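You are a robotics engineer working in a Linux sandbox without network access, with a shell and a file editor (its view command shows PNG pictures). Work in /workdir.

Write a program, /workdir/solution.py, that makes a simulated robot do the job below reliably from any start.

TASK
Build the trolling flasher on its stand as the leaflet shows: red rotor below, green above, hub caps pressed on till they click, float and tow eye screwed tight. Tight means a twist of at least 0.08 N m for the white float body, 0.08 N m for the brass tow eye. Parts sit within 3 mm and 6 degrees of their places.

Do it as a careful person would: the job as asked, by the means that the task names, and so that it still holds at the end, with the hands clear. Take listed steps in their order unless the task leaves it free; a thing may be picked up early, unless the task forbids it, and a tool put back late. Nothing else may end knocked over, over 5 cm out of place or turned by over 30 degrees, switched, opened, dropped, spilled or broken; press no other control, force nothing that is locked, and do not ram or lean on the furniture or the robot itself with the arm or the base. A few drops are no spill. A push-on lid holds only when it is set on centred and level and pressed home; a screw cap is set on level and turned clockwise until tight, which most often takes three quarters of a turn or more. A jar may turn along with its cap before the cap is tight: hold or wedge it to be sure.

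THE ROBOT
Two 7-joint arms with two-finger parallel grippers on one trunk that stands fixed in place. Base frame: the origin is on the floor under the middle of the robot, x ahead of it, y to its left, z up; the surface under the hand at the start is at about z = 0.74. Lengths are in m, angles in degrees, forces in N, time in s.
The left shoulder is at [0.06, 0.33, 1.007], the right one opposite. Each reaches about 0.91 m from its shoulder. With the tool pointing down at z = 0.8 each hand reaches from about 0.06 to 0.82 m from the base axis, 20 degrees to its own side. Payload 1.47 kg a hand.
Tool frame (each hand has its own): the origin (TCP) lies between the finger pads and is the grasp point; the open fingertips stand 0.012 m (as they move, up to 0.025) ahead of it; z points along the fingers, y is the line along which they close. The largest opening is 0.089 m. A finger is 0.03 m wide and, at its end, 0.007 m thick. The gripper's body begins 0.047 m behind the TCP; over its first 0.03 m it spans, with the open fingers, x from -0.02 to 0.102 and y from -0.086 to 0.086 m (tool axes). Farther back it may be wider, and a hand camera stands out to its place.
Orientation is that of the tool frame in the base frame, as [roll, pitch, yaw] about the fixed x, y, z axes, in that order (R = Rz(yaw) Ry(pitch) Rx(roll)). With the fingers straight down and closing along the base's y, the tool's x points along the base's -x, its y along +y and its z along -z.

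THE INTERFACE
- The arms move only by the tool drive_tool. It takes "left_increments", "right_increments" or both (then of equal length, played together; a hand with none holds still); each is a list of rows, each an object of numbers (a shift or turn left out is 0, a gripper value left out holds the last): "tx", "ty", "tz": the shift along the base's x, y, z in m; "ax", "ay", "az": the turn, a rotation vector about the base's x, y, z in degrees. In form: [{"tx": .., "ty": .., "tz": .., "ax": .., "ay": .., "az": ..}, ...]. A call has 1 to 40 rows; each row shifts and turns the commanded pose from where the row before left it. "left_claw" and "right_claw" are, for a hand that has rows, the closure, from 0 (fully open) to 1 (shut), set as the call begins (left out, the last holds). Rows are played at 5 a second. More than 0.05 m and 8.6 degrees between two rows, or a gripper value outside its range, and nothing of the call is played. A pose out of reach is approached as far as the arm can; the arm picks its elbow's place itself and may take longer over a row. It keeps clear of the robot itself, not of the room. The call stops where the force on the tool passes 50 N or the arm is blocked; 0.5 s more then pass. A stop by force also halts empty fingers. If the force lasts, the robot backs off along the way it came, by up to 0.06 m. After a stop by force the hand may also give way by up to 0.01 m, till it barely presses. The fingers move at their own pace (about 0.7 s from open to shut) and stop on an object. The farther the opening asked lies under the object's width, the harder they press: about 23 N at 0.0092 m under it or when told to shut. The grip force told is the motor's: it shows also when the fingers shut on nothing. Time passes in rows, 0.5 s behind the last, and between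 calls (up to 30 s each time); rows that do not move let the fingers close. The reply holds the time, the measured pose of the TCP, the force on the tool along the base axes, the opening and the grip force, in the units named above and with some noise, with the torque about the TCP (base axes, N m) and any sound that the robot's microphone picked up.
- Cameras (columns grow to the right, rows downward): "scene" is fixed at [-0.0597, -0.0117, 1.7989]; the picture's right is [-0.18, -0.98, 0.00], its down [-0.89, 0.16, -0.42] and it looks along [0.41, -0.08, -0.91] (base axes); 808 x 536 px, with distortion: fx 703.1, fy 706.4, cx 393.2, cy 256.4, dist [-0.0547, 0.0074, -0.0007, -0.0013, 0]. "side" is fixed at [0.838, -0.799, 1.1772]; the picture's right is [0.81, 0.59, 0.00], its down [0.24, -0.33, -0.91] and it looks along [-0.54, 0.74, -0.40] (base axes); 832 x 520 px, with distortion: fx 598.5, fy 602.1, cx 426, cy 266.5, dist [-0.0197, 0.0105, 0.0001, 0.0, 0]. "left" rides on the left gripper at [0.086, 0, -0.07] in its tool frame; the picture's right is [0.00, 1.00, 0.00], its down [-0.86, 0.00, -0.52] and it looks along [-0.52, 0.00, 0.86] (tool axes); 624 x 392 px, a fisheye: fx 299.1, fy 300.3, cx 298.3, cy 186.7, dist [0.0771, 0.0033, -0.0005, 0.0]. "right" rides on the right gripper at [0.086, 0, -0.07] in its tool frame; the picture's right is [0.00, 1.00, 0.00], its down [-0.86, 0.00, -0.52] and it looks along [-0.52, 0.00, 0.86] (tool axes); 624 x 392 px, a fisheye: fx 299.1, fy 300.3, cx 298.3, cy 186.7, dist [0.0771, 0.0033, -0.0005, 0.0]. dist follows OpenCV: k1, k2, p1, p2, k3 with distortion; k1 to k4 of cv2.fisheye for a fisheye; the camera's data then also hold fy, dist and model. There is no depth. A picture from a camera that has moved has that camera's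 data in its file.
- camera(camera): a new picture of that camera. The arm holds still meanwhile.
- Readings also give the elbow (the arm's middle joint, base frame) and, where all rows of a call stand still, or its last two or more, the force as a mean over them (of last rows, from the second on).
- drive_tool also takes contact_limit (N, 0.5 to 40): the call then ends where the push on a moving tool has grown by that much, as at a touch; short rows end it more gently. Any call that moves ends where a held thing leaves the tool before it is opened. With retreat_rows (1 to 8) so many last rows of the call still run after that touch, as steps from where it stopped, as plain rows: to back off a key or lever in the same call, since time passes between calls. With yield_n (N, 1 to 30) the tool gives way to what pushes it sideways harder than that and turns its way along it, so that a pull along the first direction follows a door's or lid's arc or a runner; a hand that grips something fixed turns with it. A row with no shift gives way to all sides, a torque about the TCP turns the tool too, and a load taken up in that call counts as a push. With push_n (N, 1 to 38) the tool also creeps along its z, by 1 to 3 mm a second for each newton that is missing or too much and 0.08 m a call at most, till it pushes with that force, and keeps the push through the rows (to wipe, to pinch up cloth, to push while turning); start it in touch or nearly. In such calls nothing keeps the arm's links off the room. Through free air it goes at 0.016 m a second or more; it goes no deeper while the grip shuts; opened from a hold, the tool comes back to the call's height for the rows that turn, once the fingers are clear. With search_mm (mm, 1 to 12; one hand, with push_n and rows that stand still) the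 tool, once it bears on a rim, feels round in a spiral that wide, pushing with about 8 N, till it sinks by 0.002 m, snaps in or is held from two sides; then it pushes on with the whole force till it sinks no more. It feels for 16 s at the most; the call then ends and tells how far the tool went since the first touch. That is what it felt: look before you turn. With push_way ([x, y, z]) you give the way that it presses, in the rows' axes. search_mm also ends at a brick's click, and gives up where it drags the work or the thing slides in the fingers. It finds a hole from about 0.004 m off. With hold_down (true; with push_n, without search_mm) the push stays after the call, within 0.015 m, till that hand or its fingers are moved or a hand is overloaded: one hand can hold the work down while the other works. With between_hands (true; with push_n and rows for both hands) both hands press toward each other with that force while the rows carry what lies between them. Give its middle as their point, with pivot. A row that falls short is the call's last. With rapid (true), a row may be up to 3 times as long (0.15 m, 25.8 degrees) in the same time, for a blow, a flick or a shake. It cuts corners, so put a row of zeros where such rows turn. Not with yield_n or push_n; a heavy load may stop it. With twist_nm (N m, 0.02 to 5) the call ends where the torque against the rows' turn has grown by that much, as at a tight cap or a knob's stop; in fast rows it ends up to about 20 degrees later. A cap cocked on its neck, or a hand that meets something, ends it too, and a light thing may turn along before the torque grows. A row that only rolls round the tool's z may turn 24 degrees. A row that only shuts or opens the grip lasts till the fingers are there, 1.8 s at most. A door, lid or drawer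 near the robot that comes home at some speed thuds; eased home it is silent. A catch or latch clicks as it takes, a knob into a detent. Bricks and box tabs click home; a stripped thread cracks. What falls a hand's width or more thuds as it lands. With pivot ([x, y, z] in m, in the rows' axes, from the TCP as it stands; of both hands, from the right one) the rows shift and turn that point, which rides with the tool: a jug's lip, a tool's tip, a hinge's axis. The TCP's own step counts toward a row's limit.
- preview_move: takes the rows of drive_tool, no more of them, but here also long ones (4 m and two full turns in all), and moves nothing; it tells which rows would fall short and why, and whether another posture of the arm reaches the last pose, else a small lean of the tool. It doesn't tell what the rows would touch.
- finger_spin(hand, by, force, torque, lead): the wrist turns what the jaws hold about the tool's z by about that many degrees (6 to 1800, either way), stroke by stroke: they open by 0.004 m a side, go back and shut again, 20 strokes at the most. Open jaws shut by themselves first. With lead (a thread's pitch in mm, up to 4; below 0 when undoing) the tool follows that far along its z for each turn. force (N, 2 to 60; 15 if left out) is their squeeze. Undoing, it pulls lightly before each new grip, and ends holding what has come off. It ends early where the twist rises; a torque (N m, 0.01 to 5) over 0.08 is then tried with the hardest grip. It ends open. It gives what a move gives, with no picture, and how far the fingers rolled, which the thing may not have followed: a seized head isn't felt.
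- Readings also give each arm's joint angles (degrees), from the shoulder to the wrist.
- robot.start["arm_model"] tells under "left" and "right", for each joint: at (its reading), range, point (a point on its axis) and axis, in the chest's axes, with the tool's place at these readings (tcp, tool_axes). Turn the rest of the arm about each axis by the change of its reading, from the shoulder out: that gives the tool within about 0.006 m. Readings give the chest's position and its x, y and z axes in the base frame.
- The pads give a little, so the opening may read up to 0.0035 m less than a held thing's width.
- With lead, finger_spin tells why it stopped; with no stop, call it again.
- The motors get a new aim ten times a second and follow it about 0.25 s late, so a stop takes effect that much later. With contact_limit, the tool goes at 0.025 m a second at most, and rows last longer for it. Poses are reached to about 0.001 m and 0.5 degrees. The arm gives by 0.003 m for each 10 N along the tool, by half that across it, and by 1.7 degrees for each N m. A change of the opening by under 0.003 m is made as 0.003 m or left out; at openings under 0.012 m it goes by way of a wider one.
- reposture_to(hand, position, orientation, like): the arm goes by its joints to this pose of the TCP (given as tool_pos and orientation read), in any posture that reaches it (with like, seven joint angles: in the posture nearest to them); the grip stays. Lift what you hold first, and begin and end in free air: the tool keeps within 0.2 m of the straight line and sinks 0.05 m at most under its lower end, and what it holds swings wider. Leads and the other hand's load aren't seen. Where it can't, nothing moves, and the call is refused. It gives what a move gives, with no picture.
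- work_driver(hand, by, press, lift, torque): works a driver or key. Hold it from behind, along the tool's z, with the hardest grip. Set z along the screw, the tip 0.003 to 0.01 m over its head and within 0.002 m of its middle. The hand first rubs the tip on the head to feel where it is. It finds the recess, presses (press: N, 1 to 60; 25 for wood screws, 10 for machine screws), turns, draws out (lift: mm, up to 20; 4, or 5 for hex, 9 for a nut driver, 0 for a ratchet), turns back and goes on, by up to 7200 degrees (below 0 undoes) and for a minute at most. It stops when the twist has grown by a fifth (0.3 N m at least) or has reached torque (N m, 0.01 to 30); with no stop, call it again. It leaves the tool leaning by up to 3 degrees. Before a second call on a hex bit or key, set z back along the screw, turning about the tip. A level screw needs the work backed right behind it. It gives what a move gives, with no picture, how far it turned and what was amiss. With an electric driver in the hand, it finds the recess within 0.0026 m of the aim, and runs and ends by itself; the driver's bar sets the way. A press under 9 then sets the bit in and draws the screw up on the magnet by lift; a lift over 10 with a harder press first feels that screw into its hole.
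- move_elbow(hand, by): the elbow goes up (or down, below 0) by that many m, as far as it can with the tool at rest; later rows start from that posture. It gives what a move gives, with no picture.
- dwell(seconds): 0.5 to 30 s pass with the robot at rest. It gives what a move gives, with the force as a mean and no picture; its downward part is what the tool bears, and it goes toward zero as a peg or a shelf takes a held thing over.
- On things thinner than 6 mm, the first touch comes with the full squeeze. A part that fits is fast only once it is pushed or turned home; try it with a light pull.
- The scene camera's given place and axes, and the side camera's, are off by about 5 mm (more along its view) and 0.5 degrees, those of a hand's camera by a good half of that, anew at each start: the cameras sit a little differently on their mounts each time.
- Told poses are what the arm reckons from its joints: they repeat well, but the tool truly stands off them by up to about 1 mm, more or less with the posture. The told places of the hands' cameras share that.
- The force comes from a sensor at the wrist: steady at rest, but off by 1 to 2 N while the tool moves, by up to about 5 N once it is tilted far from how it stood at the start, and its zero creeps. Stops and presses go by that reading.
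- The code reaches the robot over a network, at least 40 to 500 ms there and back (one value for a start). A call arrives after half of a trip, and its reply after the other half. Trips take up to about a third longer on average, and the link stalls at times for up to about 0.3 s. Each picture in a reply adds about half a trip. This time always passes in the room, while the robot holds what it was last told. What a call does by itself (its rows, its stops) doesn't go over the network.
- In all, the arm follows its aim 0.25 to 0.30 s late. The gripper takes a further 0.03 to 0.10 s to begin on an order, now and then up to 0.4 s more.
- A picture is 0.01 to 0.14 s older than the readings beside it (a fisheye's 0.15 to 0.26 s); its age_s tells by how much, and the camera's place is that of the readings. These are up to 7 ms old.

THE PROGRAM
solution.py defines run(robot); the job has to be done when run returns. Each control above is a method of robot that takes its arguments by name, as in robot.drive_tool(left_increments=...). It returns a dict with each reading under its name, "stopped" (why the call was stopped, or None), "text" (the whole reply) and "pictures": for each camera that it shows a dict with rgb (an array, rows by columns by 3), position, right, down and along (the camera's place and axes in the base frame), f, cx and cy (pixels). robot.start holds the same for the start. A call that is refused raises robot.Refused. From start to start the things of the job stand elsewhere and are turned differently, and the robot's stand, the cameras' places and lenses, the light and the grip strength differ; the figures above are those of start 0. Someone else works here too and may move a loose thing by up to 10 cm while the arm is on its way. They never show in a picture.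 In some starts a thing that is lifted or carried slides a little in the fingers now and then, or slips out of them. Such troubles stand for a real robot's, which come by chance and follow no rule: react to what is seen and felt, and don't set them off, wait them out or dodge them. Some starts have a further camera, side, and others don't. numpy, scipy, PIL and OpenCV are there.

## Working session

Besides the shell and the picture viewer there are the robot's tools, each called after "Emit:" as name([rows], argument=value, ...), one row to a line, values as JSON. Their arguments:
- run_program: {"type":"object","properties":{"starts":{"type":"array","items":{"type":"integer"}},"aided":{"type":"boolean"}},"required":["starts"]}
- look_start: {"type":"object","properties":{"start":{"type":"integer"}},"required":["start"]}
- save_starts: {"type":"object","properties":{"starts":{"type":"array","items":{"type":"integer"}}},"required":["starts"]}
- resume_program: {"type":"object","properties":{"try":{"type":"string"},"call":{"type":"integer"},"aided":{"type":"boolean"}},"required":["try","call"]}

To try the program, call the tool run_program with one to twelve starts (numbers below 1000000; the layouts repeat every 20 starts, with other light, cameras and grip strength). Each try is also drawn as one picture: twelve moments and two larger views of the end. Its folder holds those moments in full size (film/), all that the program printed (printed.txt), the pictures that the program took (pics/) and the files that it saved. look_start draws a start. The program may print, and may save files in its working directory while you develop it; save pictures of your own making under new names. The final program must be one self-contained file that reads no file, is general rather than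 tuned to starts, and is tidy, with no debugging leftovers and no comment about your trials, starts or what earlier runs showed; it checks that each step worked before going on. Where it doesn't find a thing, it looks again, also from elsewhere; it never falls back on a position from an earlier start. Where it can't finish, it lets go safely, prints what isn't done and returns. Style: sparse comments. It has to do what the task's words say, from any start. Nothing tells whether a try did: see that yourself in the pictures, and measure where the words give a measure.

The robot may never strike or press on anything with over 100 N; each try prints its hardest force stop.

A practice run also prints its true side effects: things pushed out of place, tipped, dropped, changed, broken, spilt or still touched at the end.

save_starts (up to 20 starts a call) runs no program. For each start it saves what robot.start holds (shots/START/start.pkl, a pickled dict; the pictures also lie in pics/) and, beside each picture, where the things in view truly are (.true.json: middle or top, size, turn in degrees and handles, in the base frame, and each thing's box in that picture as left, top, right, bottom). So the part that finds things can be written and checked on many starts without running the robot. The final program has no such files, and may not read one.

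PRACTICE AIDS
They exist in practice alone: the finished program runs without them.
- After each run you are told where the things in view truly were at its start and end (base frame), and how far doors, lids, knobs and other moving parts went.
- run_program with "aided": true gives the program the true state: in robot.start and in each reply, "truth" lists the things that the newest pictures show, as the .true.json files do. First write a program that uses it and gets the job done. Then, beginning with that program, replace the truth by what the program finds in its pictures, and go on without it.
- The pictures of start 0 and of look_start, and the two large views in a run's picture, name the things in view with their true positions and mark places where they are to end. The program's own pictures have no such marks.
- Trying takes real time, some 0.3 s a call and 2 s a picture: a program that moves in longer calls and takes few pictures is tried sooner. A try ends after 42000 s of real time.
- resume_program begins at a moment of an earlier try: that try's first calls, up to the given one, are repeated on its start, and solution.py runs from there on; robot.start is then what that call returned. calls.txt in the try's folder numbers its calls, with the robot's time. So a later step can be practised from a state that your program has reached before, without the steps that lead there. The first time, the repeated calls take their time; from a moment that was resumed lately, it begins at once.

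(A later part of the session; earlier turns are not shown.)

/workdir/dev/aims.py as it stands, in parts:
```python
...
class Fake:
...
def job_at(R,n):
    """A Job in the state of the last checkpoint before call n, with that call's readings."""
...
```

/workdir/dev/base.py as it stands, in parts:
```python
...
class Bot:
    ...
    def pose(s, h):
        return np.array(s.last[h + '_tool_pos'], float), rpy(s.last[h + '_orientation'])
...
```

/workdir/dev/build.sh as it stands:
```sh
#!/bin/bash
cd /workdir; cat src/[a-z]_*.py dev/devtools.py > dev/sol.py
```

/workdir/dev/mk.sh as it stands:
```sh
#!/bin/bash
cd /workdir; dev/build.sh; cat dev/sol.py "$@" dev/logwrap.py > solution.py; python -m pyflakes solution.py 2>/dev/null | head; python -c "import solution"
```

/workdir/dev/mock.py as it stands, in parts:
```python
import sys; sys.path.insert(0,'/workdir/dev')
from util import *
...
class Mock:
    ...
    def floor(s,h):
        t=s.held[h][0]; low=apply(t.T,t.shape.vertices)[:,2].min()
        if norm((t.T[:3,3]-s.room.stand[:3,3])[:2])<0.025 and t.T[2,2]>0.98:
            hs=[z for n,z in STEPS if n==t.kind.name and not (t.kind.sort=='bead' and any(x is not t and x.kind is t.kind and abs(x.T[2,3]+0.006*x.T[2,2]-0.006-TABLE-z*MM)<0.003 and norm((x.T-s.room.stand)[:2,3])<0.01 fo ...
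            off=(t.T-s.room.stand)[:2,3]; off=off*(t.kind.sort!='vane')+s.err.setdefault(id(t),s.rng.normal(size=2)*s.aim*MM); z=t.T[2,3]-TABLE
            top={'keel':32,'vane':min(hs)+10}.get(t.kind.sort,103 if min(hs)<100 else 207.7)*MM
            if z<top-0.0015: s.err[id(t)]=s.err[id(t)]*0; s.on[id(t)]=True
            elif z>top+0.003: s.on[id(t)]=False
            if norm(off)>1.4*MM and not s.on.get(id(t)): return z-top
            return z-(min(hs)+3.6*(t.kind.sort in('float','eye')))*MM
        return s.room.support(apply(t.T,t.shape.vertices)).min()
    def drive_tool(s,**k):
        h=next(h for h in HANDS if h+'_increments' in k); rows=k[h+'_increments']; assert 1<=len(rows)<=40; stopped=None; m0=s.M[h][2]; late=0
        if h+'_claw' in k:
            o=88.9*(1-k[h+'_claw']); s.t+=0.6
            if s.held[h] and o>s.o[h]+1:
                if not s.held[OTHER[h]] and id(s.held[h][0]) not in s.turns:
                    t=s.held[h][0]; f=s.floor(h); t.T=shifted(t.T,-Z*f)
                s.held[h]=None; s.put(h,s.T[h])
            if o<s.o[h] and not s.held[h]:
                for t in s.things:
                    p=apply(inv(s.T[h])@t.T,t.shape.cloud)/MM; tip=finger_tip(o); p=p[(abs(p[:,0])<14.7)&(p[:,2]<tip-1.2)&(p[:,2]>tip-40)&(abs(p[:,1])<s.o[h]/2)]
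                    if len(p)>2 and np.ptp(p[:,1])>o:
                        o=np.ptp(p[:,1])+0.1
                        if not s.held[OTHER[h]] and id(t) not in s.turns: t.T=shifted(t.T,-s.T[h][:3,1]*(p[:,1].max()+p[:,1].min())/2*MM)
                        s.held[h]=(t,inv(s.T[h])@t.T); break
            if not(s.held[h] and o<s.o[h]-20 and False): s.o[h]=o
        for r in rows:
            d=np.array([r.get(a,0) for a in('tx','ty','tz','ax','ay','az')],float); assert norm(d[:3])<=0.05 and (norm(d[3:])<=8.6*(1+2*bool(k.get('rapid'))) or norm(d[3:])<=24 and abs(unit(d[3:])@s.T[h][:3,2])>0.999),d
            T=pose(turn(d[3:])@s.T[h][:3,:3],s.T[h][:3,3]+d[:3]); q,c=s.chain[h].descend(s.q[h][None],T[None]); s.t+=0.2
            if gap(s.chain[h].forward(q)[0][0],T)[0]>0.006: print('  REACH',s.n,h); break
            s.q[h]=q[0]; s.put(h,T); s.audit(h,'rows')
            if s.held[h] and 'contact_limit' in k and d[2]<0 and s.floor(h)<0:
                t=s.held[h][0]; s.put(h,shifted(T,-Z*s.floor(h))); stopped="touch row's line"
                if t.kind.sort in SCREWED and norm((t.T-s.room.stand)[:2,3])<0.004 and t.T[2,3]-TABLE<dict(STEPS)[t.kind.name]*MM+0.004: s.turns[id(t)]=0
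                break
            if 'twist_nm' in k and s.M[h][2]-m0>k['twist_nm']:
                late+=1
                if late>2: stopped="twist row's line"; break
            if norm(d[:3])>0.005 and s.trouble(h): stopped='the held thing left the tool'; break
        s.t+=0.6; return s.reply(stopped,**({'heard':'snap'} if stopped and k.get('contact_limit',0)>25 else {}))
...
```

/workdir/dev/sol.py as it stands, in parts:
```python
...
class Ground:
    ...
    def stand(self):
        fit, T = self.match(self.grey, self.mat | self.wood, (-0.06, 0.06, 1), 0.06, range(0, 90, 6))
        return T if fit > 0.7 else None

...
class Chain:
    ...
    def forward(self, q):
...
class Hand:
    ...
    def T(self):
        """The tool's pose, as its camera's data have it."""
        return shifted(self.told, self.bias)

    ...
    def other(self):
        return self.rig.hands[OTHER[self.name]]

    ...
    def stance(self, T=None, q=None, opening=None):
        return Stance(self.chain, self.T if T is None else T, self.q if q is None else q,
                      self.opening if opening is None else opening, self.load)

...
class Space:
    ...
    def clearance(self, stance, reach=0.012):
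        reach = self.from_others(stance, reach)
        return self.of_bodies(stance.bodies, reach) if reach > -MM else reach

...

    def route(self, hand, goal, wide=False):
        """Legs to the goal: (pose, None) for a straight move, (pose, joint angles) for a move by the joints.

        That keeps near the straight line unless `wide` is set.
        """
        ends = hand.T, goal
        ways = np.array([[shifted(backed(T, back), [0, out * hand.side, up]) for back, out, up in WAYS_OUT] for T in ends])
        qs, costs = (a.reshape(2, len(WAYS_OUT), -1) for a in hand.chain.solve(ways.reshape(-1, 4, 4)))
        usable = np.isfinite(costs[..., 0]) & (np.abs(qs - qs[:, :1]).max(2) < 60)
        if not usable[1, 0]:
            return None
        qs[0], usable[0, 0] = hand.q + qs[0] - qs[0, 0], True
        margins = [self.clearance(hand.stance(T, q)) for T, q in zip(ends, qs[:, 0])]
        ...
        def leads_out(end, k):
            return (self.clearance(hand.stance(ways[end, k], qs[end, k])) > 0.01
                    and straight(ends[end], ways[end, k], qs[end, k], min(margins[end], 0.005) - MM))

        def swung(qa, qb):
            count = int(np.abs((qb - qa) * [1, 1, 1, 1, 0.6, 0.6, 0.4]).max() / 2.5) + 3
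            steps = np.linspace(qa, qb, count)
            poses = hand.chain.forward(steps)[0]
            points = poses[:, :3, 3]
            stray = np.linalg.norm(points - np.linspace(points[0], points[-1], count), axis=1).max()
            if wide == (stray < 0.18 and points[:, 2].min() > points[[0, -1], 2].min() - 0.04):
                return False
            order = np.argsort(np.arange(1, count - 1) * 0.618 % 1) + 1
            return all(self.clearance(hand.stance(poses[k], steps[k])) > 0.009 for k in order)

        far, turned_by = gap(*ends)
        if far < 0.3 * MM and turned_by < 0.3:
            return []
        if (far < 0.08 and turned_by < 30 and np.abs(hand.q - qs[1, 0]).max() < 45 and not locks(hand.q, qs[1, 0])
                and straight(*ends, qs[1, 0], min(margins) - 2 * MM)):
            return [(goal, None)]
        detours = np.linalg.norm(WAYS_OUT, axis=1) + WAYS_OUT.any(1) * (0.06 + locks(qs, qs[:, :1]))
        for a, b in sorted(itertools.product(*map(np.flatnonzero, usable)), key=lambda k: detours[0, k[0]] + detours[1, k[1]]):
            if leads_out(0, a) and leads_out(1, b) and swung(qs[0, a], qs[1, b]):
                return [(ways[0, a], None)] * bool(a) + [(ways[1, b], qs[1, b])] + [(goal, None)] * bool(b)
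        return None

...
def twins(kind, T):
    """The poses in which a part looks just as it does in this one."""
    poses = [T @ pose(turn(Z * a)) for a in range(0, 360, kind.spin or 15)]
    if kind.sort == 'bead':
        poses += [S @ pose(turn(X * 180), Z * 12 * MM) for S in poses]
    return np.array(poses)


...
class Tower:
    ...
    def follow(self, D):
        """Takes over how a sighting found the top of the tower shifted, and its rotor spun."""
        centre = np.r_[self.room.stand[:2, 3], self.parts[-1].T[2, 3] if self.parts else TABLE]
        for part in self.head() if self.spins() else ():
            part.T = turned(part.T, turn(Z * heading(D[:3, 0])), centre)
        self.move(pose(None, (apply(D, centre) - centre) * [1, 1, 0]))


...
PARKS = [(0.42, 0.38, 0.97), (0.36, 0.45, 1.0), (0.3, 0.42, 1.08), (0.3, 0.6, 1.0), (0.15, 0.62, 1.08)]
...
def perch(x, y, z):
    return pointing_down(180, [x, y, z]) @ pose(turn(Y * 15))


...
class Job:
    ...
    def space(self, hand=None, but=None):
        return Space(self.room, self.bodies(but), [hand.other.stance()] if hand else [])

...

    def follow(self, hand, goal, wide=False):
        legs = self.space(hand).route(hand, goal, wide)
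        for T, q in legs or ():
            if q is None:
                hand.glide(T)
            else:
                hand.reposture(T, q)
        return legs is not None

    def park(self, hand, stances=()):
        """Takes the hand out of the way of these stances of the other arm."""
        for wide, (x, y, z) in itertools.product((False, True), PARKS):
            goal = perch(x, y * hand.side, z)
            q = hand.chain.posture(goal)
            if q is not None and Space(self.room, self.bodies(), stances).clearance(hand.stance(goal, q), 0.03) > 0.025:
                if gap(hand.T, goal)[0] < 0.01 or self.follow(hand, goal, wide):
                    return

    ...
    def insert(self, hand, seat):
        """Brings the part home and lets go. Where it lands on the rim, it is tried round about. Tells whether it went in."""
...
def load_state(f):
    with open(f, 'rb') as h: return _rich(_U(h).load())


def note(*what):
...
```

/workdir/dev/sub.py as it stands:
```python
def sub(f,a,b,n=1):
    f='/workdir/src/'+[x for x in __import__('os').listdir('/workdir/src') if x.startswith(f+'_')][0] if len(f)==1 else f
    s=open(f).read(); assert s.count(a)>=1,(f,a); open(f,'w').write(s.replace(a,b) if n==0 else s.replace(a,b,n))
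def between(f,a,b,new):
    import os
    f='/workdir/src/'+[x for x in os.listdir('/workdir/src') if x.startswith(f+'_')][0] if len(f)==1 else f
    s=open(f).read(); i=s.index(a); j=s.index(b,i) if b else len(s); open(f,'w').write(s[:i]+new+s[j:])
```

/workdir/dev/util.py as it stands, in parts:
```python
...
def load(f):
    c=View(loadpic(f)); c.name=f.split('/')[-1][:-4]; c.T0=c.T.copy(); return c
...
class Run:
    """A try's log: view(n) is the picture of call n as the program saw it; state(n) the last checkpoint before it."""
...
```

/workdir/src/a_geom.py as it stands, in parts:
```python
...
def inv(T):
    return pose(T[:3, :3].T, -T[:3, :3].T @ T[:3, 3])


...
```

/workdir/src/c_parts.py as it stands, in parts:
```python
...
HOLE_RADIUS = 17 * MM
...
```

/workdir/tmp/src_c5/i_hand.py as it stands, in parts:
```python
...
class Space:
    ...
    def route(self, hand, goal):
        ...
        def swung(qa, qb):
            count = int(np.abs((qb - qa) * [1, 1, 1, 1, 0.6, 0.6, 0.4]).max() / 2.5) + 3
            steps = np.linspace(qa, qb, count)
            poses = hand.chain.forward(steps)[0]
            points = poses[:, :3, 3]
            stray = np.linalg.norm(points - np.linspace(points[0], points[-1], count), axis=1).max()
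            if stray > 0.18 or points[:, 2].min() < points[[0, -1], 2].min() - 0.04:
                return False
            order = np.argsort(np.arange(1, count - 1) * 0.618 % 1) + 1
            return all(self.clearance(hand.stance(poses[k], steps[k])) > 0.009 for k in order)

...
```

```bash
cd /workdir; cat > tmp/ed.py <<'E'
import sys; sys.path.insert(0,'/workdir/dev')
from sub import sub,between
sub('i','''    def route(self, hand, goal, wide=False):
        """Legs to the goal: (pose, None) for a straight move, (pose, joint angles) for a move by the joints.

        That keeps near the straight line unless `wide` is set.
        """''','''    def route(self, hand, goal, roundabout=False):
        """Legs to the goal: (pose, None) for a straight move, (pose, joint angles) for a move by the joints.

        A roundabout way leads through one more posture, which is sought at random.
        """''')
sub('i',"if wide == (stray < 0.18 and points[:, 2].min() > points[[0, -1], 2].min() - 0.04):","if stray > 0.18 or points[:, 2].min() < points[[0, -1], 2].min() - 0.04:")
between('i',"        for a, b in sorted(itertools.product(*map(np.flatnonzero",None,'''        pairs = sorted(itertools.product(*map(np.flatnonzero, usable)), key=lambda k: detours[0, k[0]] + detours[1, k[1]])
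        pairs = ((a, b) for a, b in pairs if leads_out(0, a) and leads_out(1, b))
        rng = np.random.default_rng(0)
        for a, b in itertools.islice(itertools.cycle(pairs), 400) if roundabout else pairs:
            swings = [(ways[1, b], qs[1, b])]
            if roundabout:
                via = qs[0, a] + rng.random() * (qs[1, b] - qs[0, a]) + rng.normal(size=7) * [22, 20, 0, 22, 25, 22, 30]
                via = np.clip(via, *(hand.chain.range + [15, -15]).T)
                swings.insert(0, (hand.chain.forward(via[None])[0][0], via))
                if via[3] < 40 or self.clearance(hand.stance(*swings[0]), 0.025) < 0.02:
                    continue
            if all(swung(qa, qb) for qa, qb in itertools.pairwise([qs[0, a]] + [q for _, q in swings])):
                return [(ways[0, a], None)] * bool(a) + swings + [(goal, None)] * bool(b)
        return None
''')
sub('l',"""    def follow(self, hand, goal, wide=False):
        legs = self.space(hand).route(hand, goal, wide)""","""    def follow(self, hand, goal, roundabout=False):
        legs = self.space(hand).route(hand, goal, roundabout)
        if roundabout: note('roundabout', hand.name, legs and len(legs))""")
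sub('l',"for wide, (x, y, z) in itertools.product((False, True), PARKS):","for roundabout, (x, y, z) in itertools.product((False, True), PARKS):")
sub('l',"self.follow(hand, goal, wide)","self.follow(hand, goal, roundabout)")
M='/workdir/dev/mock.py'
sub(M,"off=off*(t.kind.sort!='vane')+s.err","off=(off if t.kind.sort!='vane' else min(((t.T-S@pose(None,[HOLE_RADIUS,0,0]))[:2,3] for x in s.things if x.kind.sort=='hub' for S in twins(x.kind,x.T)),key=norm))+s.err")
sub(M,"                        s.held[h]=(t,inv(s.T[h])@t.T); break","                        s.held[h]=(t,inv(s.T[h])@t.T); break")
sub(M,"        t=s.held[h][0]; low=","        t=s.held[h][0]\n        if t.kind.sort=='bead' and t.T[2,2]<-0.9: t.T=twins(t.kind,t.T)[-1]; s.held[h]=(t,inv(s.T[h])@t.T)\n        low=")
E
python tmp/ed.py; dev/build.sh; cat > tmp/e4.py <<'E'
import sys; sys.path.insert(0,'/workdir/dev')
from aims import *
def mockjob(w,f):
    rb=Fake(); rb.start=pickle.load(open(f'/workdir/shots/{w}/start.pkl','rb')); job=Job(rb); st=load_state(f)
    job.room=job.tower.room=st['room']; job.loose,job.tower.parts=st['loose'],st['parts']; job.__dict__.update(st['extra'])
    for h in job.hands: h.__dict__.update(st['hands'][h.name])
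    return job
if __name__=='__main__':
  jobs=[mockjob(2,'/workdir/tmp/mock2/state_0523.pkl')]+[job_at(Run(name),n) for name,n in (('012_start4',1081),('012_start7',1057),('012_start7',1084),('012_start7',1377),('012_start13',877))]
  for job in jobs:
    print('stand',(job.room.stand[:2,3]*1000).round(),len(job.tower.parts))
    for h in job.hands:
        out=[]
        for r in (False,True):
            for x,y,z in PARKS[:3]:
                t=time.time(); legs=job.space(h).route(h,perch(x,y*h.side,z),r); out.append((legs and len(legs),round(time.time()-t,1)))
        print(' ',h.name,(h.T[:3,3]*1000).round(),h.q.round(),round(job.space(h).clearance(h.stance(),0.03)*1000),out)
E
OMP_NUM_THREADS=1 python tmp/e4.py
```

```text
stand [576.  39.] 17
  left [458. -98. 842.] [ 31.  25.   5. 132. -40. -24. -72.] 30 [(None, 0.2), (None, 0.1), (None, 0.1), (4, 0.1), (4, 0.1), (4, 0.1)]
  right [ 420. -381.  970.] [ -9. -32.  -0. 150.   3.  47. -11.] 30 [(1, 0.0), (1, 0.0), (1, 0.0), (1, 0.0), (2, 0.0), (2, 0.0)]
stand [504. -59.] 17
  left [420. 380. 970.] [ -7. -32.  -2. 150.   2.  47. -10.] 30 [(1, 0.0), (1, 0.0), (1, 0.0), (1, 0.0), (2, 0.0), (2, 0.0)]
  right [405. 156. 891.] [ 176.  -54. -101.  129.   51.  -45. -174.] 30 [(None, 0.1), (None, 0.1), (None, 0.1), (2, 0.0), (2, 0.1), (2, 0.0)]
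stand [413. -24.] 13
  left [427.  -5. 969.] [  24.    7.    6.  111.   31.   69. -110.] 7 [(2, 0.1), (2, 0.0), (2, 0.0), (3, 0.0), (3, 0.0), (3, 0.0)]
  right [288. 157. 853.] [ 66.  23.   3. 148.  12. -46.  -4.] 25 [(None, 0.2), (None, 0.1), (None, 0.1), (4, 0.2), (4, 0.1), (4, 0.1)]
stand [411. -23.] 13
  left [401. -36. 968.] [ 26.   6.  14. 112.  21.  64. -98.] 6 [(2, 0.0), (2, 0.0), (2, 0.0), (3, 0.0), (3, 0.1), (3, 0.0)]
  right [288. 157. 853.] [ 66.  23.   3. 148.  12. -46.  -4.] 24 [(None, 0.1), (None, 0.1), (None, 0.1), (4, 0.4), (None, 0.6), (None, 0.6)]
stand [411. -25.] 17
  left [ 411.  -24. 1016.] [ 38.   4.   8. 104.  -1.  72. 122.] 20 [(1, 0.0), (1, 0.0), (1, 0.0), (2, 0.0), (2, 0.0), (2, 0.0)]
  right [289. 159. 853.] [ 61.  21.  10. 147.  16. -42.  -8.] 25 [(None, 0.2), (None, 0.1), (None, 0.1), (None, 0.6), (4, 0.5), (4, 0.5)]
stand [455.  -0.] 17
  left [ 289. -107.  854.] [-70. -16. 128. 154. -19. -32.  24.] 22 [(None, 0.2), (None, 0.1), (None, 0.1), (None, 0.7), (None, 0.6), (None, 0.6)]
  right [ 455.   -1. 1014.] [ 34.   7.   6. 101.  -1.  72. 130.] 20 [(1, 0.0), (1, 0.0), (1, 0.0), (2, 0.0), (2, 0.0), (2, 0.0)]
```

```bash
cd /workdir; cat > tmp/ed.py <<'E'
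import sys; sys.path.insert(0,'/workdir/dev')
from sub import sub,between
sub('i',"itertools.cycle(pairs), 400)","itertools.cycle(pairs), 800)")
sub('l',"""        self.park(hand, [hand.other.stance()])
        return self.follow(hand, goal)""","""        self.park(hand, [hand.other.stance()])
        return self.follow(hand, goal) or self.follow(hand, goal, True)""")
E
python tmp/ed.py; dev/build.sh; export OMP_NUM_THREADS=1; (python dev/mock.py 0 2 > tmp/o1.txt 2>&1 &  AIM=1 python dev/mock.py 3 4 > tmp/o2.txt 2>&1; wait); cat tmp/o1.txt tmp/o2.txt | cut -c1-200
```

```text
start 0 The flasher is built.
  sim 936 calls 577 pics 137 twists [np.float64(0.16), np.float64(0.14)] cpu 89
start 2 The flasher is built.
  sim 934 calls 579 pics 137 twists [np.float64(0.13), np.float64(0.14)] cpu 80
[460 t717 c57] SETBACK Blocked the right hand has no free way
[468 t728 c60] SETBACK Blocked the right hand has no free way
[620 t935 c88] SETBACK Setback the eye had to be moved into the open
start 3 The flasher is built.
  sim 1169 calls 727 pics 142 twists [np.float64(0.13), np.float64(0.14)] cpu 99
start 4 The flasher is built.
  sim 1059 calls 644 pics 139 twists [np.float64(0.15), np.float64(0.14)] cpu 78
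```

```bash
cd /workdir; head -12 tmp/load.txt | cut -c1-160; grep -B6 -A6 -m1 "SETBACK Blocked" tmp/mock3/notes.txt | cut -c1-170; dev/mk.sh; cp -r src tmp/src_c8; ls tmp/resume.txt; cp dev/sol.py tmp/sol_013.py
nohup sh -c 'export OMP_NUM_THREADS=1; nice python dev/mock.py 1 5 6 7 8 9 10 11 12 13 14 15 16 17 18 19 > tmp/o1.txt 2>&1' > /dev/null 2>&1 &
```

```text
15:56:24
0.18 0.11 0.03 4/129 1469
15:56:34
0.16 0.10 0.03 2/126 1477
15:56:44
0.13 0.10 0.03 1/126 1480
15:56:54
0.11 0.10 0.03 2/126 1483
15:57:04
0.09 0.09 0.03 2/134 1502
15:57:14
0.08 0.09 0.03 2/134 1505
[448 t702 c55] ======== step 13 green vane []
[455 t710 c56] examined green vane free 1274.91 moved [0.06 0.1 0.06] tilt 73.48 73.1 0.99 0.84
[455 t710 c57] plan 6.41 right width 1 q 1.05 lean 47.79 pass model
[457 t711 c57] making way for right
[458 t714 c57] by way of the park right
[460 t717 c57] roundabout right None
[460 t717 c57] SETBACK Blocked the right hand has no free way
[460 t717 c57] ======== step 13 green vane []
[464 t723 c59] examined green vane free 1422.17 moved [ 0. -0.12 0.04] tilt 73.1 73.01 0.99 0.87
[464 t723 c60] plan 6.48 right width 1 q 1.05 lean 47.91 pass model
[466 t724 c60] making way for right
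[466 t724 c60] by way of the park right
[468 t728 c60] roundabout right None
ls: cannot access 'tmp/resume.txt': No such file or directory
```

Emit:
run_program(starts=[2,5,8], aided=true)

```text
start 2: the program ran to its end; ended at 804 s after 508 calls; force stops 0; side effects: none; picture: runs/013_start2/film.png
truly, at the start (base frame, m): rigging stand middle [0.574, 0.037, 0.756], turned 75.0 degrees; yellow keel weight middle [0.522, 0.16, 0.783], turned 129.0 degrees; pink spacer bead middle [0.393, 0.284, 0.746], turned 179.0 degrees; pink spacer bead middle [0.458, 0.093, 0.746], turned -159.0 degrees; pink spacer bead middle [0.476, -0.104, 0.758], turned -7.0 degrees; red rotor hub middle [0.49, 0.485, 0.76], turned 110.0 degrees; red leaf vane middle [0.606, 0.433, 0.766], turned 0.0 degrees; red leaf vane middle [0.606, 0.371, 0.766], turned 0.0 degrees; red leaf vane middle [0.606, 0.309, 0.766], turned 0.0 degrees; red leaf vane middle [0.522, 0.258, 0.77], turned 89.0 degrees; green rotor hub middle [0.468, -0.219, 0.764], turned -5.0 degrees; green leaf vane middle [0.607, -0.107, 0.766], turned 0.0 degrees; green leaf vane middle [0.556, -0.247, 0.772], turned 4.0 degrees; green leaf vane middle [0.674, -0.263, 0.752], turned 24.0 degrees; green leaf vane middle [0.522, -0.306, 0.764], turned -8.0 degrees; red hub cap middle [0.49, 0.354, 0.757], turned -90.0 degrees
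truly, at the end (base frame, m): rigging stand middle [0.574, 0.037, 0.756], turned 75.0 degrees; yellow keel weight middle [0.573, 0.037, 0.799], turned 75.0 degrees; pink spacer bead middle [0.393, 0.284, 0.746], turned 179.0 degrees; pink spacer bead middle [0.574, 0.037, 0.794], turned -178.0 degrees; pink spacer bead middle [0.476, -0.104, 0.758], turned -7.0 degrees; red rotor hub middle [0.573, 0.037, 0.812], turned -10.0 degrees; red leaf vane middle [0.583, 0.09, 0.814], turned 80.0 degrees; red leaf vane middle [0.626, 0.027, 0.814], turned -12.0 degrees; red leaf vane middle [0.563, -0.016, 0.814], turned -102.0 degrees; red leaf vane middle [0.52, 0.046, 0.814], turned 170.0 degrees; green rotor hub middle [0.468, -0.219, 0.764], turned -5.0 degrees; green leaf vane middle [0.607, -0.107, 0.766], turned 0.0 degrees; green leaf vane middle [0.556, -0.247, 0.772], turned 4.0 degrees; green leaf vane middle [0.674, -0.263, 0.752], turned 24.0 degrees; green leaf vane middle [0.522, -0.306, 0.764], turned -8.0 degrees; red hub cap middle [0.574, 0.037, 0.831], turned -157.0 degrees
Not done: red cap, float, bead, green hub, green vane, green vane, green vane, green vane, green cap, bead, eye (there is no red cap to be had)
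cpu 191 calls 508 MB 298

start 5: the program ran to its end; ended at 1417 s after 798 calls; force stops 0; side effects: none; picture: runs/013_start5/film.png
truly, at the start (base frame, m): rigging stand middle [0.516, -0.001, 0.756], turned -90.0 degrees; yellow keel weight middle [0.408, 0.082, 0.783], turned 53.0 degrees; pink spacer bead middle [0.438, 0.258, 0.758], turned 115.0 degrees; pink spacer bead middle [0.426, 0.003, 0.746], turned -166.0 degrees; pink spacer bead middle [0.467, -0.213, 0.758], turned -125.0 degrees; red rotor hub middle [0.37, 0.302, 0.763], turned -90.0 degrees; red leaf vane middle [0.569, 0.471, 0.75], turned 3.0 degrees; red leaf vane middle [0.556, 0.321, 0.766], turned 0.0 degrees; red leaf vane middle [0.473, 0.478, 0.75], turned 61.0 degrees; red leaf vane middle [0.494, 0.139, 0.75], turned -13.0 degrees; green rotor hub middle [0.411, -0.349, 0.764], turned 85.0 degrees; green leaf vane middle [0.588, -0.14, 0.762], turned 58.0 degrees; green leaf vane middle [0.48, -0.391, 0.752], turned -110.0 degrees; green leaf vane middle [0.557, -0.281, 0.766], turned 0.0 degrees; green leaf vane middle [0.602, -0.335, 0.762], turned 2.0 degrees; red hub cap middle [0.44, 0.304, 0.757], turned -90.0 degrees
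truly, at the end (base frame, m): rigging stand middle [0.516, -0.001, 0.756], turned -90.0 degrees; yellow keel weight middle [0.516, -0.001, 0.799], turned -91.0 degrees; pink spacer bead middle [0.515, -0.002, 0.887], turned 148.0 degrees; pink spacer bead middle [0.516, -0.002, 0.794], turned 155.0 degrees; pink spacer bead middle [0.515, -0.002, 0.934], turned -109.0 degrees; red rotor hub middle [0.516, -0.001, 0.812], turned -96.0 degrees; red leaf vane middle [0.51, -0.054, 0.814], turned -96.0 degrees; red leaf vane middle [0.569, -0.007, 0.814], turned -6.0 degrees; red leaf vane middle [0.522, 0.052, 0.814], turned 84.0 degrees; red leaf vane middle [0.462, 0.005, 0.814], turned 174.0 degrees; green rotor hub middle [0.515, -0.002, 0.905], turned 172.0 degrees; green leaf vane middle [0.508, -0.055, 0.907], turned -97.0 degrees; green leaf vane middle [0.462, 0.006, 0.907], turned 172.0 degrees; green leaf vane middle [0.569, -0.008, 0.906], turned -6.0 degrees; green leaf vane middle [0.523, 0.052, 0.906], turned 82.0 degrees; red hub cap middle [0.516, -0.001, 0.83], turned -54.0 degrees
The flasher is built.
cpu 155 calls 798 MB 321

start 8: the program ran to its end; ended at 1601 s after 901 calls; force stops 1, the hardest at 50 N; side effects: none; picture: runs/013_start8/film.png
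truly, at the start (base frame, m): rigging stand middle [0.447, 0.083, 0.756], turned 87.0 degrees; yellow keel weight middle [0.46, 0.31, 0.797], turned -90.0 degrees; pink spacer bead middle [0.496, 0.36, 0.758], turned -113.0 degrees; pink spacer bead middle [0.412, 0.186, 0.746], turned 147.0 degrees; pink spacer bead middle [0.344, -0.058, 0.746], turned 134.0 degrees; red rotor hub middle [0.39, 0.547, 0.758], turned 53.0 degrees; red leaf vane middle [0.355, 0.411, 0.752], turned -140.0 degrees; red leaf vane middle [0.556, 0.421, 0.766], turned 0.0 degrees; red leaf vane middle [0.54, 0.304, 0.771], turned 161.0 degrees; red leaf vane middle [0.558, 0.204, 0.75], turned -38.0 degrees; green rotor hub middle [0.359, -0.29, 0.759], turned 145.0 degrees; green leaf vane middle [0.54, -0.043, 0.762], turned 121.0 degrees; green leaf vane middle [0.521, -0.282, 0.761], turned -138.0 degrees; green leaf vane middle [0.557, -0.181, 0.766], turned 0.0 degrees; green leaf vane middle [0.346, -0.192, 0.75], turned 88.0 degrees; red hub cap middle [0.44, 0.404, 0.757], turned -90.0 degrees
truly, at the end (base frame, m): rigging stand middle [0.447, 0.083, 0.756], turned 87.0 degrees; yellow keel weight middle [0.447, 0.083, 0.799], turned 85.0 degrees; pink spacer bead middle [0.447, 0.083, 0.934], turned 99.0 degrees; pink spacer bead middle [0.447, 0.084, 0.887], turned 10.0 degrees; pink spacer bead middle [0.447, 0.083, 0.794], turned -29.0 degrees; red rotor hub middle [0.447, 0.084, 0.812], turned 176.0 degrees; red leaf vane middle [0.451, 0.137, 0.814], turned 85.0 degrees; red leaf vane middle [0.5, 0.08, 0.814], turned -4.0 degrees; red leaf vane middle [0.442, 0.03, 0.814], turned -96.0 degrees; red leaf vane middle [0.393, 0.088, 0.814], turned 176.0 degrees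; green rotor hub middle [0.447, 0.083, 0.905], turned 84.0 degrees; green leaf vane middle [0.452, 0.137, 0.907], turned 85.0 degrees; green leaf vane middle [0.393, 0.088, 0.907], turned 174.0 degrees; green leaf vane middle [0.441, 0.029, 0.907], turned -96.0 degrees; green leaf vane middle [0.5, 0.077, 0.907], turned -6.0 degrees; red hub cap middle [0.447, 0.084, 0.83], turned -92.0 degrees
tion.py", line 1167, in jaws
    self.drive([], opening, rest=1)
    ~~~~~~~~~~^^^^^^^^^^^^^^^^^^^^^
  File "solution.py", line 1146, in drive
    stopped = self.call('drive_tool', poses[k:k + 41], **{self.name + '_increments': rows[k:k + 40]}, **options)
  File "solution.py", line 1124, in call
    stopped = self.rig.call(name, **arguments)['stopped'] or ''
              ~~~~~~~~~~~~~^^^^^^^^^^^^^^^^^^^
  File "solution.py", line 1285, in call
    self.reply = reply = getattr(self.robot, name)(**arguments)
                         ~~~~~~~~~~~~~~~~~~~~~~~~~^^^^^^^^^^^^^
  File "solution.py", line 2707, in call
    raise TimeoutError('development time cap')
TimeoutError: development time cap

cpu 205 calls 901 MB 358
```

```bash
cd /workdir; for s in 2 5 8; do echo == $s; grep "SETBACK" runs/013_start$s/notes.txt | cut -c1-130; done; cat tmp/o1.txt | cut -c1-150; pgrep -fa mock.py
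```

```text
== 2
[177 t279 c46] SETBACK Lost the red vane is not where it was
[274 t441 c72] SETBACK Lost the red cap is stuck on the tower
[303 t485 c86] SETBACK Lost there is no red cap to be had
[332 t530 c101] SETBACK Lost there is no red cap to be had
[361 t573 c117] SETBACK Lost the red cap is stuck on the tower
[390 t621 c133] SETBACK Lost there is no red cap to be had
[419 t663 c148] SETBACK Lost there is no red cap to be had
[448 t707 c162] SETBACK Lost there is no red cap to be had
[477 t754 c176] SETBACK Lost there is no red cap to be had
[506 t798 c191] SETBACK Lost there is no red cap to be had
== 5
[137 t218 c42] SETBACK Lost the red vane slipped out of the fingers
[138 t219 c42] SETBACK Lost the right arm was held up
[248 t395 c72] SETBACK Lost the red vane slipped out of the fingers
[572 t968 c121] SETBACK Setback the green vane had to be moved into the open
[680 t1152 c138] SETBACK Lost the fingers missed the eye
[725 t1223 c149] SETBACK Setback the eye had to be moved into the open
== 8
[213 t350 c54] SETBACK Setback the tower has shifted
[220 t365 c57] SETBACK Setback the tower has shifted
[227 t381 c61] SETBACK Setback the tower has shifted
[249 t419 c68] SETBACK Setback the tower has shifted
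[256 t434 c71] SETBACK Setback the tower has shifted
[263 t449 c75] SETBACK Setback the tower has shifted
[280 t483 c77] SETBACK Lost the fingers missed the red vane
[601 t1085 c136] SETBACK Lost the green vane slipped out of the fingers
[640 t1140 c145] SETBACK Lost the fingers missed the green vane
[679 t1197 c157] SETBACK Lost the green vane slipped out of the fingers
[717 t1252 c169] SETBACK Lost the green vane slipped out of the fingers
[534 t803 c80] SETBACK Setback the eye had to be moved into the open
[465 t719 c157] SETBACK Setback the green vane had to be moved into the open
[568 t869 c176] SETBACK Setback the eye had to be moved into the open
[583 t890 c184] SETBACK Setback the eye had to be moved into the open
[598 t912 c193] SETBACK Setback the eye had to be moved into the open
[613 t933 c202] SETBACK Setback the eye had to be moved into the open
[628 t957 c210] SETBACK Setback the eye had to be moved into the open
[643 t981 c218] SETBACK Setback the eye had to be moved into the open
[658 t1006 c228] SETBACK Setback the eye had to be moved into the open
[673 t1031 c238] SETBACK Setback the eye had to be moved into the open
[688 t1057 c246] SETBACK Setback the eye had to be moved into the open
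[169 t246 c349] SETBACK Setback the red vane had to be moved into the open
[175 t258 c351] SETBACK Lost the red vane is not where it was
[191 t286 c355] SETBACK Setback the red vane had to be moved into the open
[228 t323 c437] SETBACK Setback the left arm does not reach
[229 t324 c437] SETBACK Setback the left arm does not reach
[230 t325 c437] SETBACK Setback the left arm does not reach
[468 t719 c472] SETBACK Setback the green vane had to be moved into the open
[483 t735 c696] SETBACK Setback the eye had to be moved into the open
[446 t686 c764] SETBACK Setback the green vane had to be moved into the open
[155 t202 c805] SETBACK Setback the red vane had to be moved into the open
[542 t794 c856] SETBACK Setback the eye had to be moved into the open
[140 t194 c882] SETBACK Setback the red vane had to be moved into the open
[188 t260 c889] SETBACK Setback the red vane had to be moved into the open
[483 t733 c929] SETBACK Setback the green vane had to be moved into the open
[627 t991 c950] SETBACK Lost the fingers missed the part to be turned
[640 t1011 c953] SETBACK Lost the fingers missed the eye
[647 t1020 c953] SETBACK Lost the fingers missed the eye
[654 t1029 c954] SETBACK Lost the fingers missed the eye
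[661 t1038 c954] SETBACK Lost the fingers missed the eye
[668 t1047 c955] SETBACK Lost the fingers missed the eye
[675 t1056 c956] SETBACK Lost the fingers missed the eye
[682 t1065 c956] SETBACK Lost the fingers missed the eye
[689 t1074 c957] SETBACK Lost the fingers missed the eye
[389 t614 c1084] SETBACK Lost the right arm was held up
[429 t669 c1089] SETBACK Lost the fingers missed the green vane
[153 t209 c1131] SETBACK Setback the red vane had to be moved into the open
[522 t779 c1180] SETBACK Setback the eye had to be moved into the open
[513 t770 c1256] SETBACK Setback the eye had to be moved into the open
[423 t638 c1337] SETBACK Setback the green vane had to be moved into the open
[442 t665 c1343] SETBACK Setback the green vane had to be moved into the open
[488 t732 c1349] SETBACK Setback the green vane had to be moved into the open
start 1   HIT 66 left rows -0.9
  HIT 66 left rows -3.0
  HIT 66 left rows -5.1
  HIT 67 left rows -3.6
The flasher is built.
  sim 966 calls 608 pics 140 twists [np.float64(0.16), np.float64(0.13)] cpu 90
start 5 Not done: eye (the eye had to be moved into the open)
  sim 1061 calls 689 pics 164 twists [np.float64(0.16)] cpu 155
start 6 The flasher is built.
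  sim 977 calls 618 pics 139 twists [np.float64(0.14), np.float64(0.13)] cpu 80
start 7   HIT 162 left rows -1.5
  HIT 166 left rows -779.7
  HIT 167 left rows -779.7
  HIT 168 left rows -772.0
  HIT 168 left rows -764.1
The flasher is built.
  sim 961 calls 595 pics 145 twists [np.float64(0.18), np.float64(0.13)] cpu 82
start 8 The flasher is built.
  sim 1011 calls 628 pics 147 twists [np.float64(0.16), np.float64(0.13)] cpu 86
start 9 The flasher is built.
  sim 902 calls 570 pics 135 twists [np.float64(0.15), np.float64(0.16)] cpu 71
start 10 The flasher is built.
  sim 836 calls 535 pics 129 twists [np.float64(0.16), np.float64(0.13)] cpu 61
start 11 The flasher is built.
  sim 906 calls 562 pics 136 twists [np.float64(0.14), np.float64(0.16)] cpu 80
start 12   HIT 65 left rows -2.7
  HIT 66 left rows -1.2
The flasher is built.
  sim 943 calls 591 pics 144 twists [np.float64(0.16), np.float64(0.11)] cpu 78
start 13   HIT 133 left rows -1.2
The flasher is built.
  sim 995 calls 634 pics 143 twists [np.float64(0.15), np.float64(0.12)] cpu 78
start 14 Not done: tightening the eye (the fingers missed the eye)
  sim 1086 calls 697 pics 163 twists [np.float64(0.16), np.float64(-0.14)] cpu 95
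start 15 The flasher is built.
  sim 898 calls 568 pics 133 twists [np.float64(0.18), np.float64(0.14)] cpu 76
start 16   REACH 385 right
  REACH 386 right
  REACH 387 right
  REACH 388 right
  REACH 425 right
  REACH 426 right
The flasher is built.
  sim 949 calls 585 pics 139 twists [np.float64(0.13), np.float64(0.11)] cpu 77
start 17 The flasher is built.
  sim 946 calls 597 pics 141 twists [np.float64(0.16), np.float64(0.14)] cpu 76
start 18 The flasher is built.
  sim 936 calls 589 pics 138 twists [np.float64(0.13), np.float64(0.14)] cpu 82
start 19   HIT 440 right rows -11.0
The flasher is built.
  sim 1011 calls 642 pics 154 twists [np.float64(0.19), np.float64(0.13)] cpu 104
```

```bash
cd /workdir; ls; ls src dev runs | head -120; wc -l src/*
```

```text
dev
old
pics
runs
shots
solution.py
src
start0
tmp
dev:
aimall.sh
aims.py
aimsum.py
base.py
build.sh
calls.py
devtools.py
dims.py
e1.py
e2.py
e3.py
e4.py
e5.py
e6.py
logwrap.py
mk.sh
mock.py
mont.py
nt.sh
qs.py
rel.py
slides.py
sol.py
stats.py
sub.py
util.py

runs:
002_start0
003_start0
004_start12
004_start5
005_start0
005_start1
005_start2
005_start3
005_start4
005_start5
005_start6
005_start7
005_start8
005_start9
006_start10
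006_start11
006_start12
006_start13
006_start14
006_start15
006_start16
006_start17
006_start18
006_start19
007_start0
008_start0
009_start1
009_start3
009_start5
010_start2
010_start5
011_start2
011_start4
011_start5
012_start0
012_start1
012_start10
012_start13
012_start4
012_start7
013_start2
013_start5
013_start8

src:
a_geom.py
b_shape.py
c_parts.py
d_view.py
e_fit.py
f_find.py
g_room.py
h_arm.py
i_hand.py
j_plan.py
k_tower.py
l_job.py
   108 src/a_geom.py
    93 src/b_shape.py
    91 src/c_parts.py
   208 src/d_view.py
    65 src/e_fit.py
   247 src/f_find.py
   137 src/g_room.py
   103 src/h_arm.py
   386 src/i_hand.py
   344 src/j_plan.py
    98 src/k_tower.py
   688 src/l_job.py
  2568 total
```

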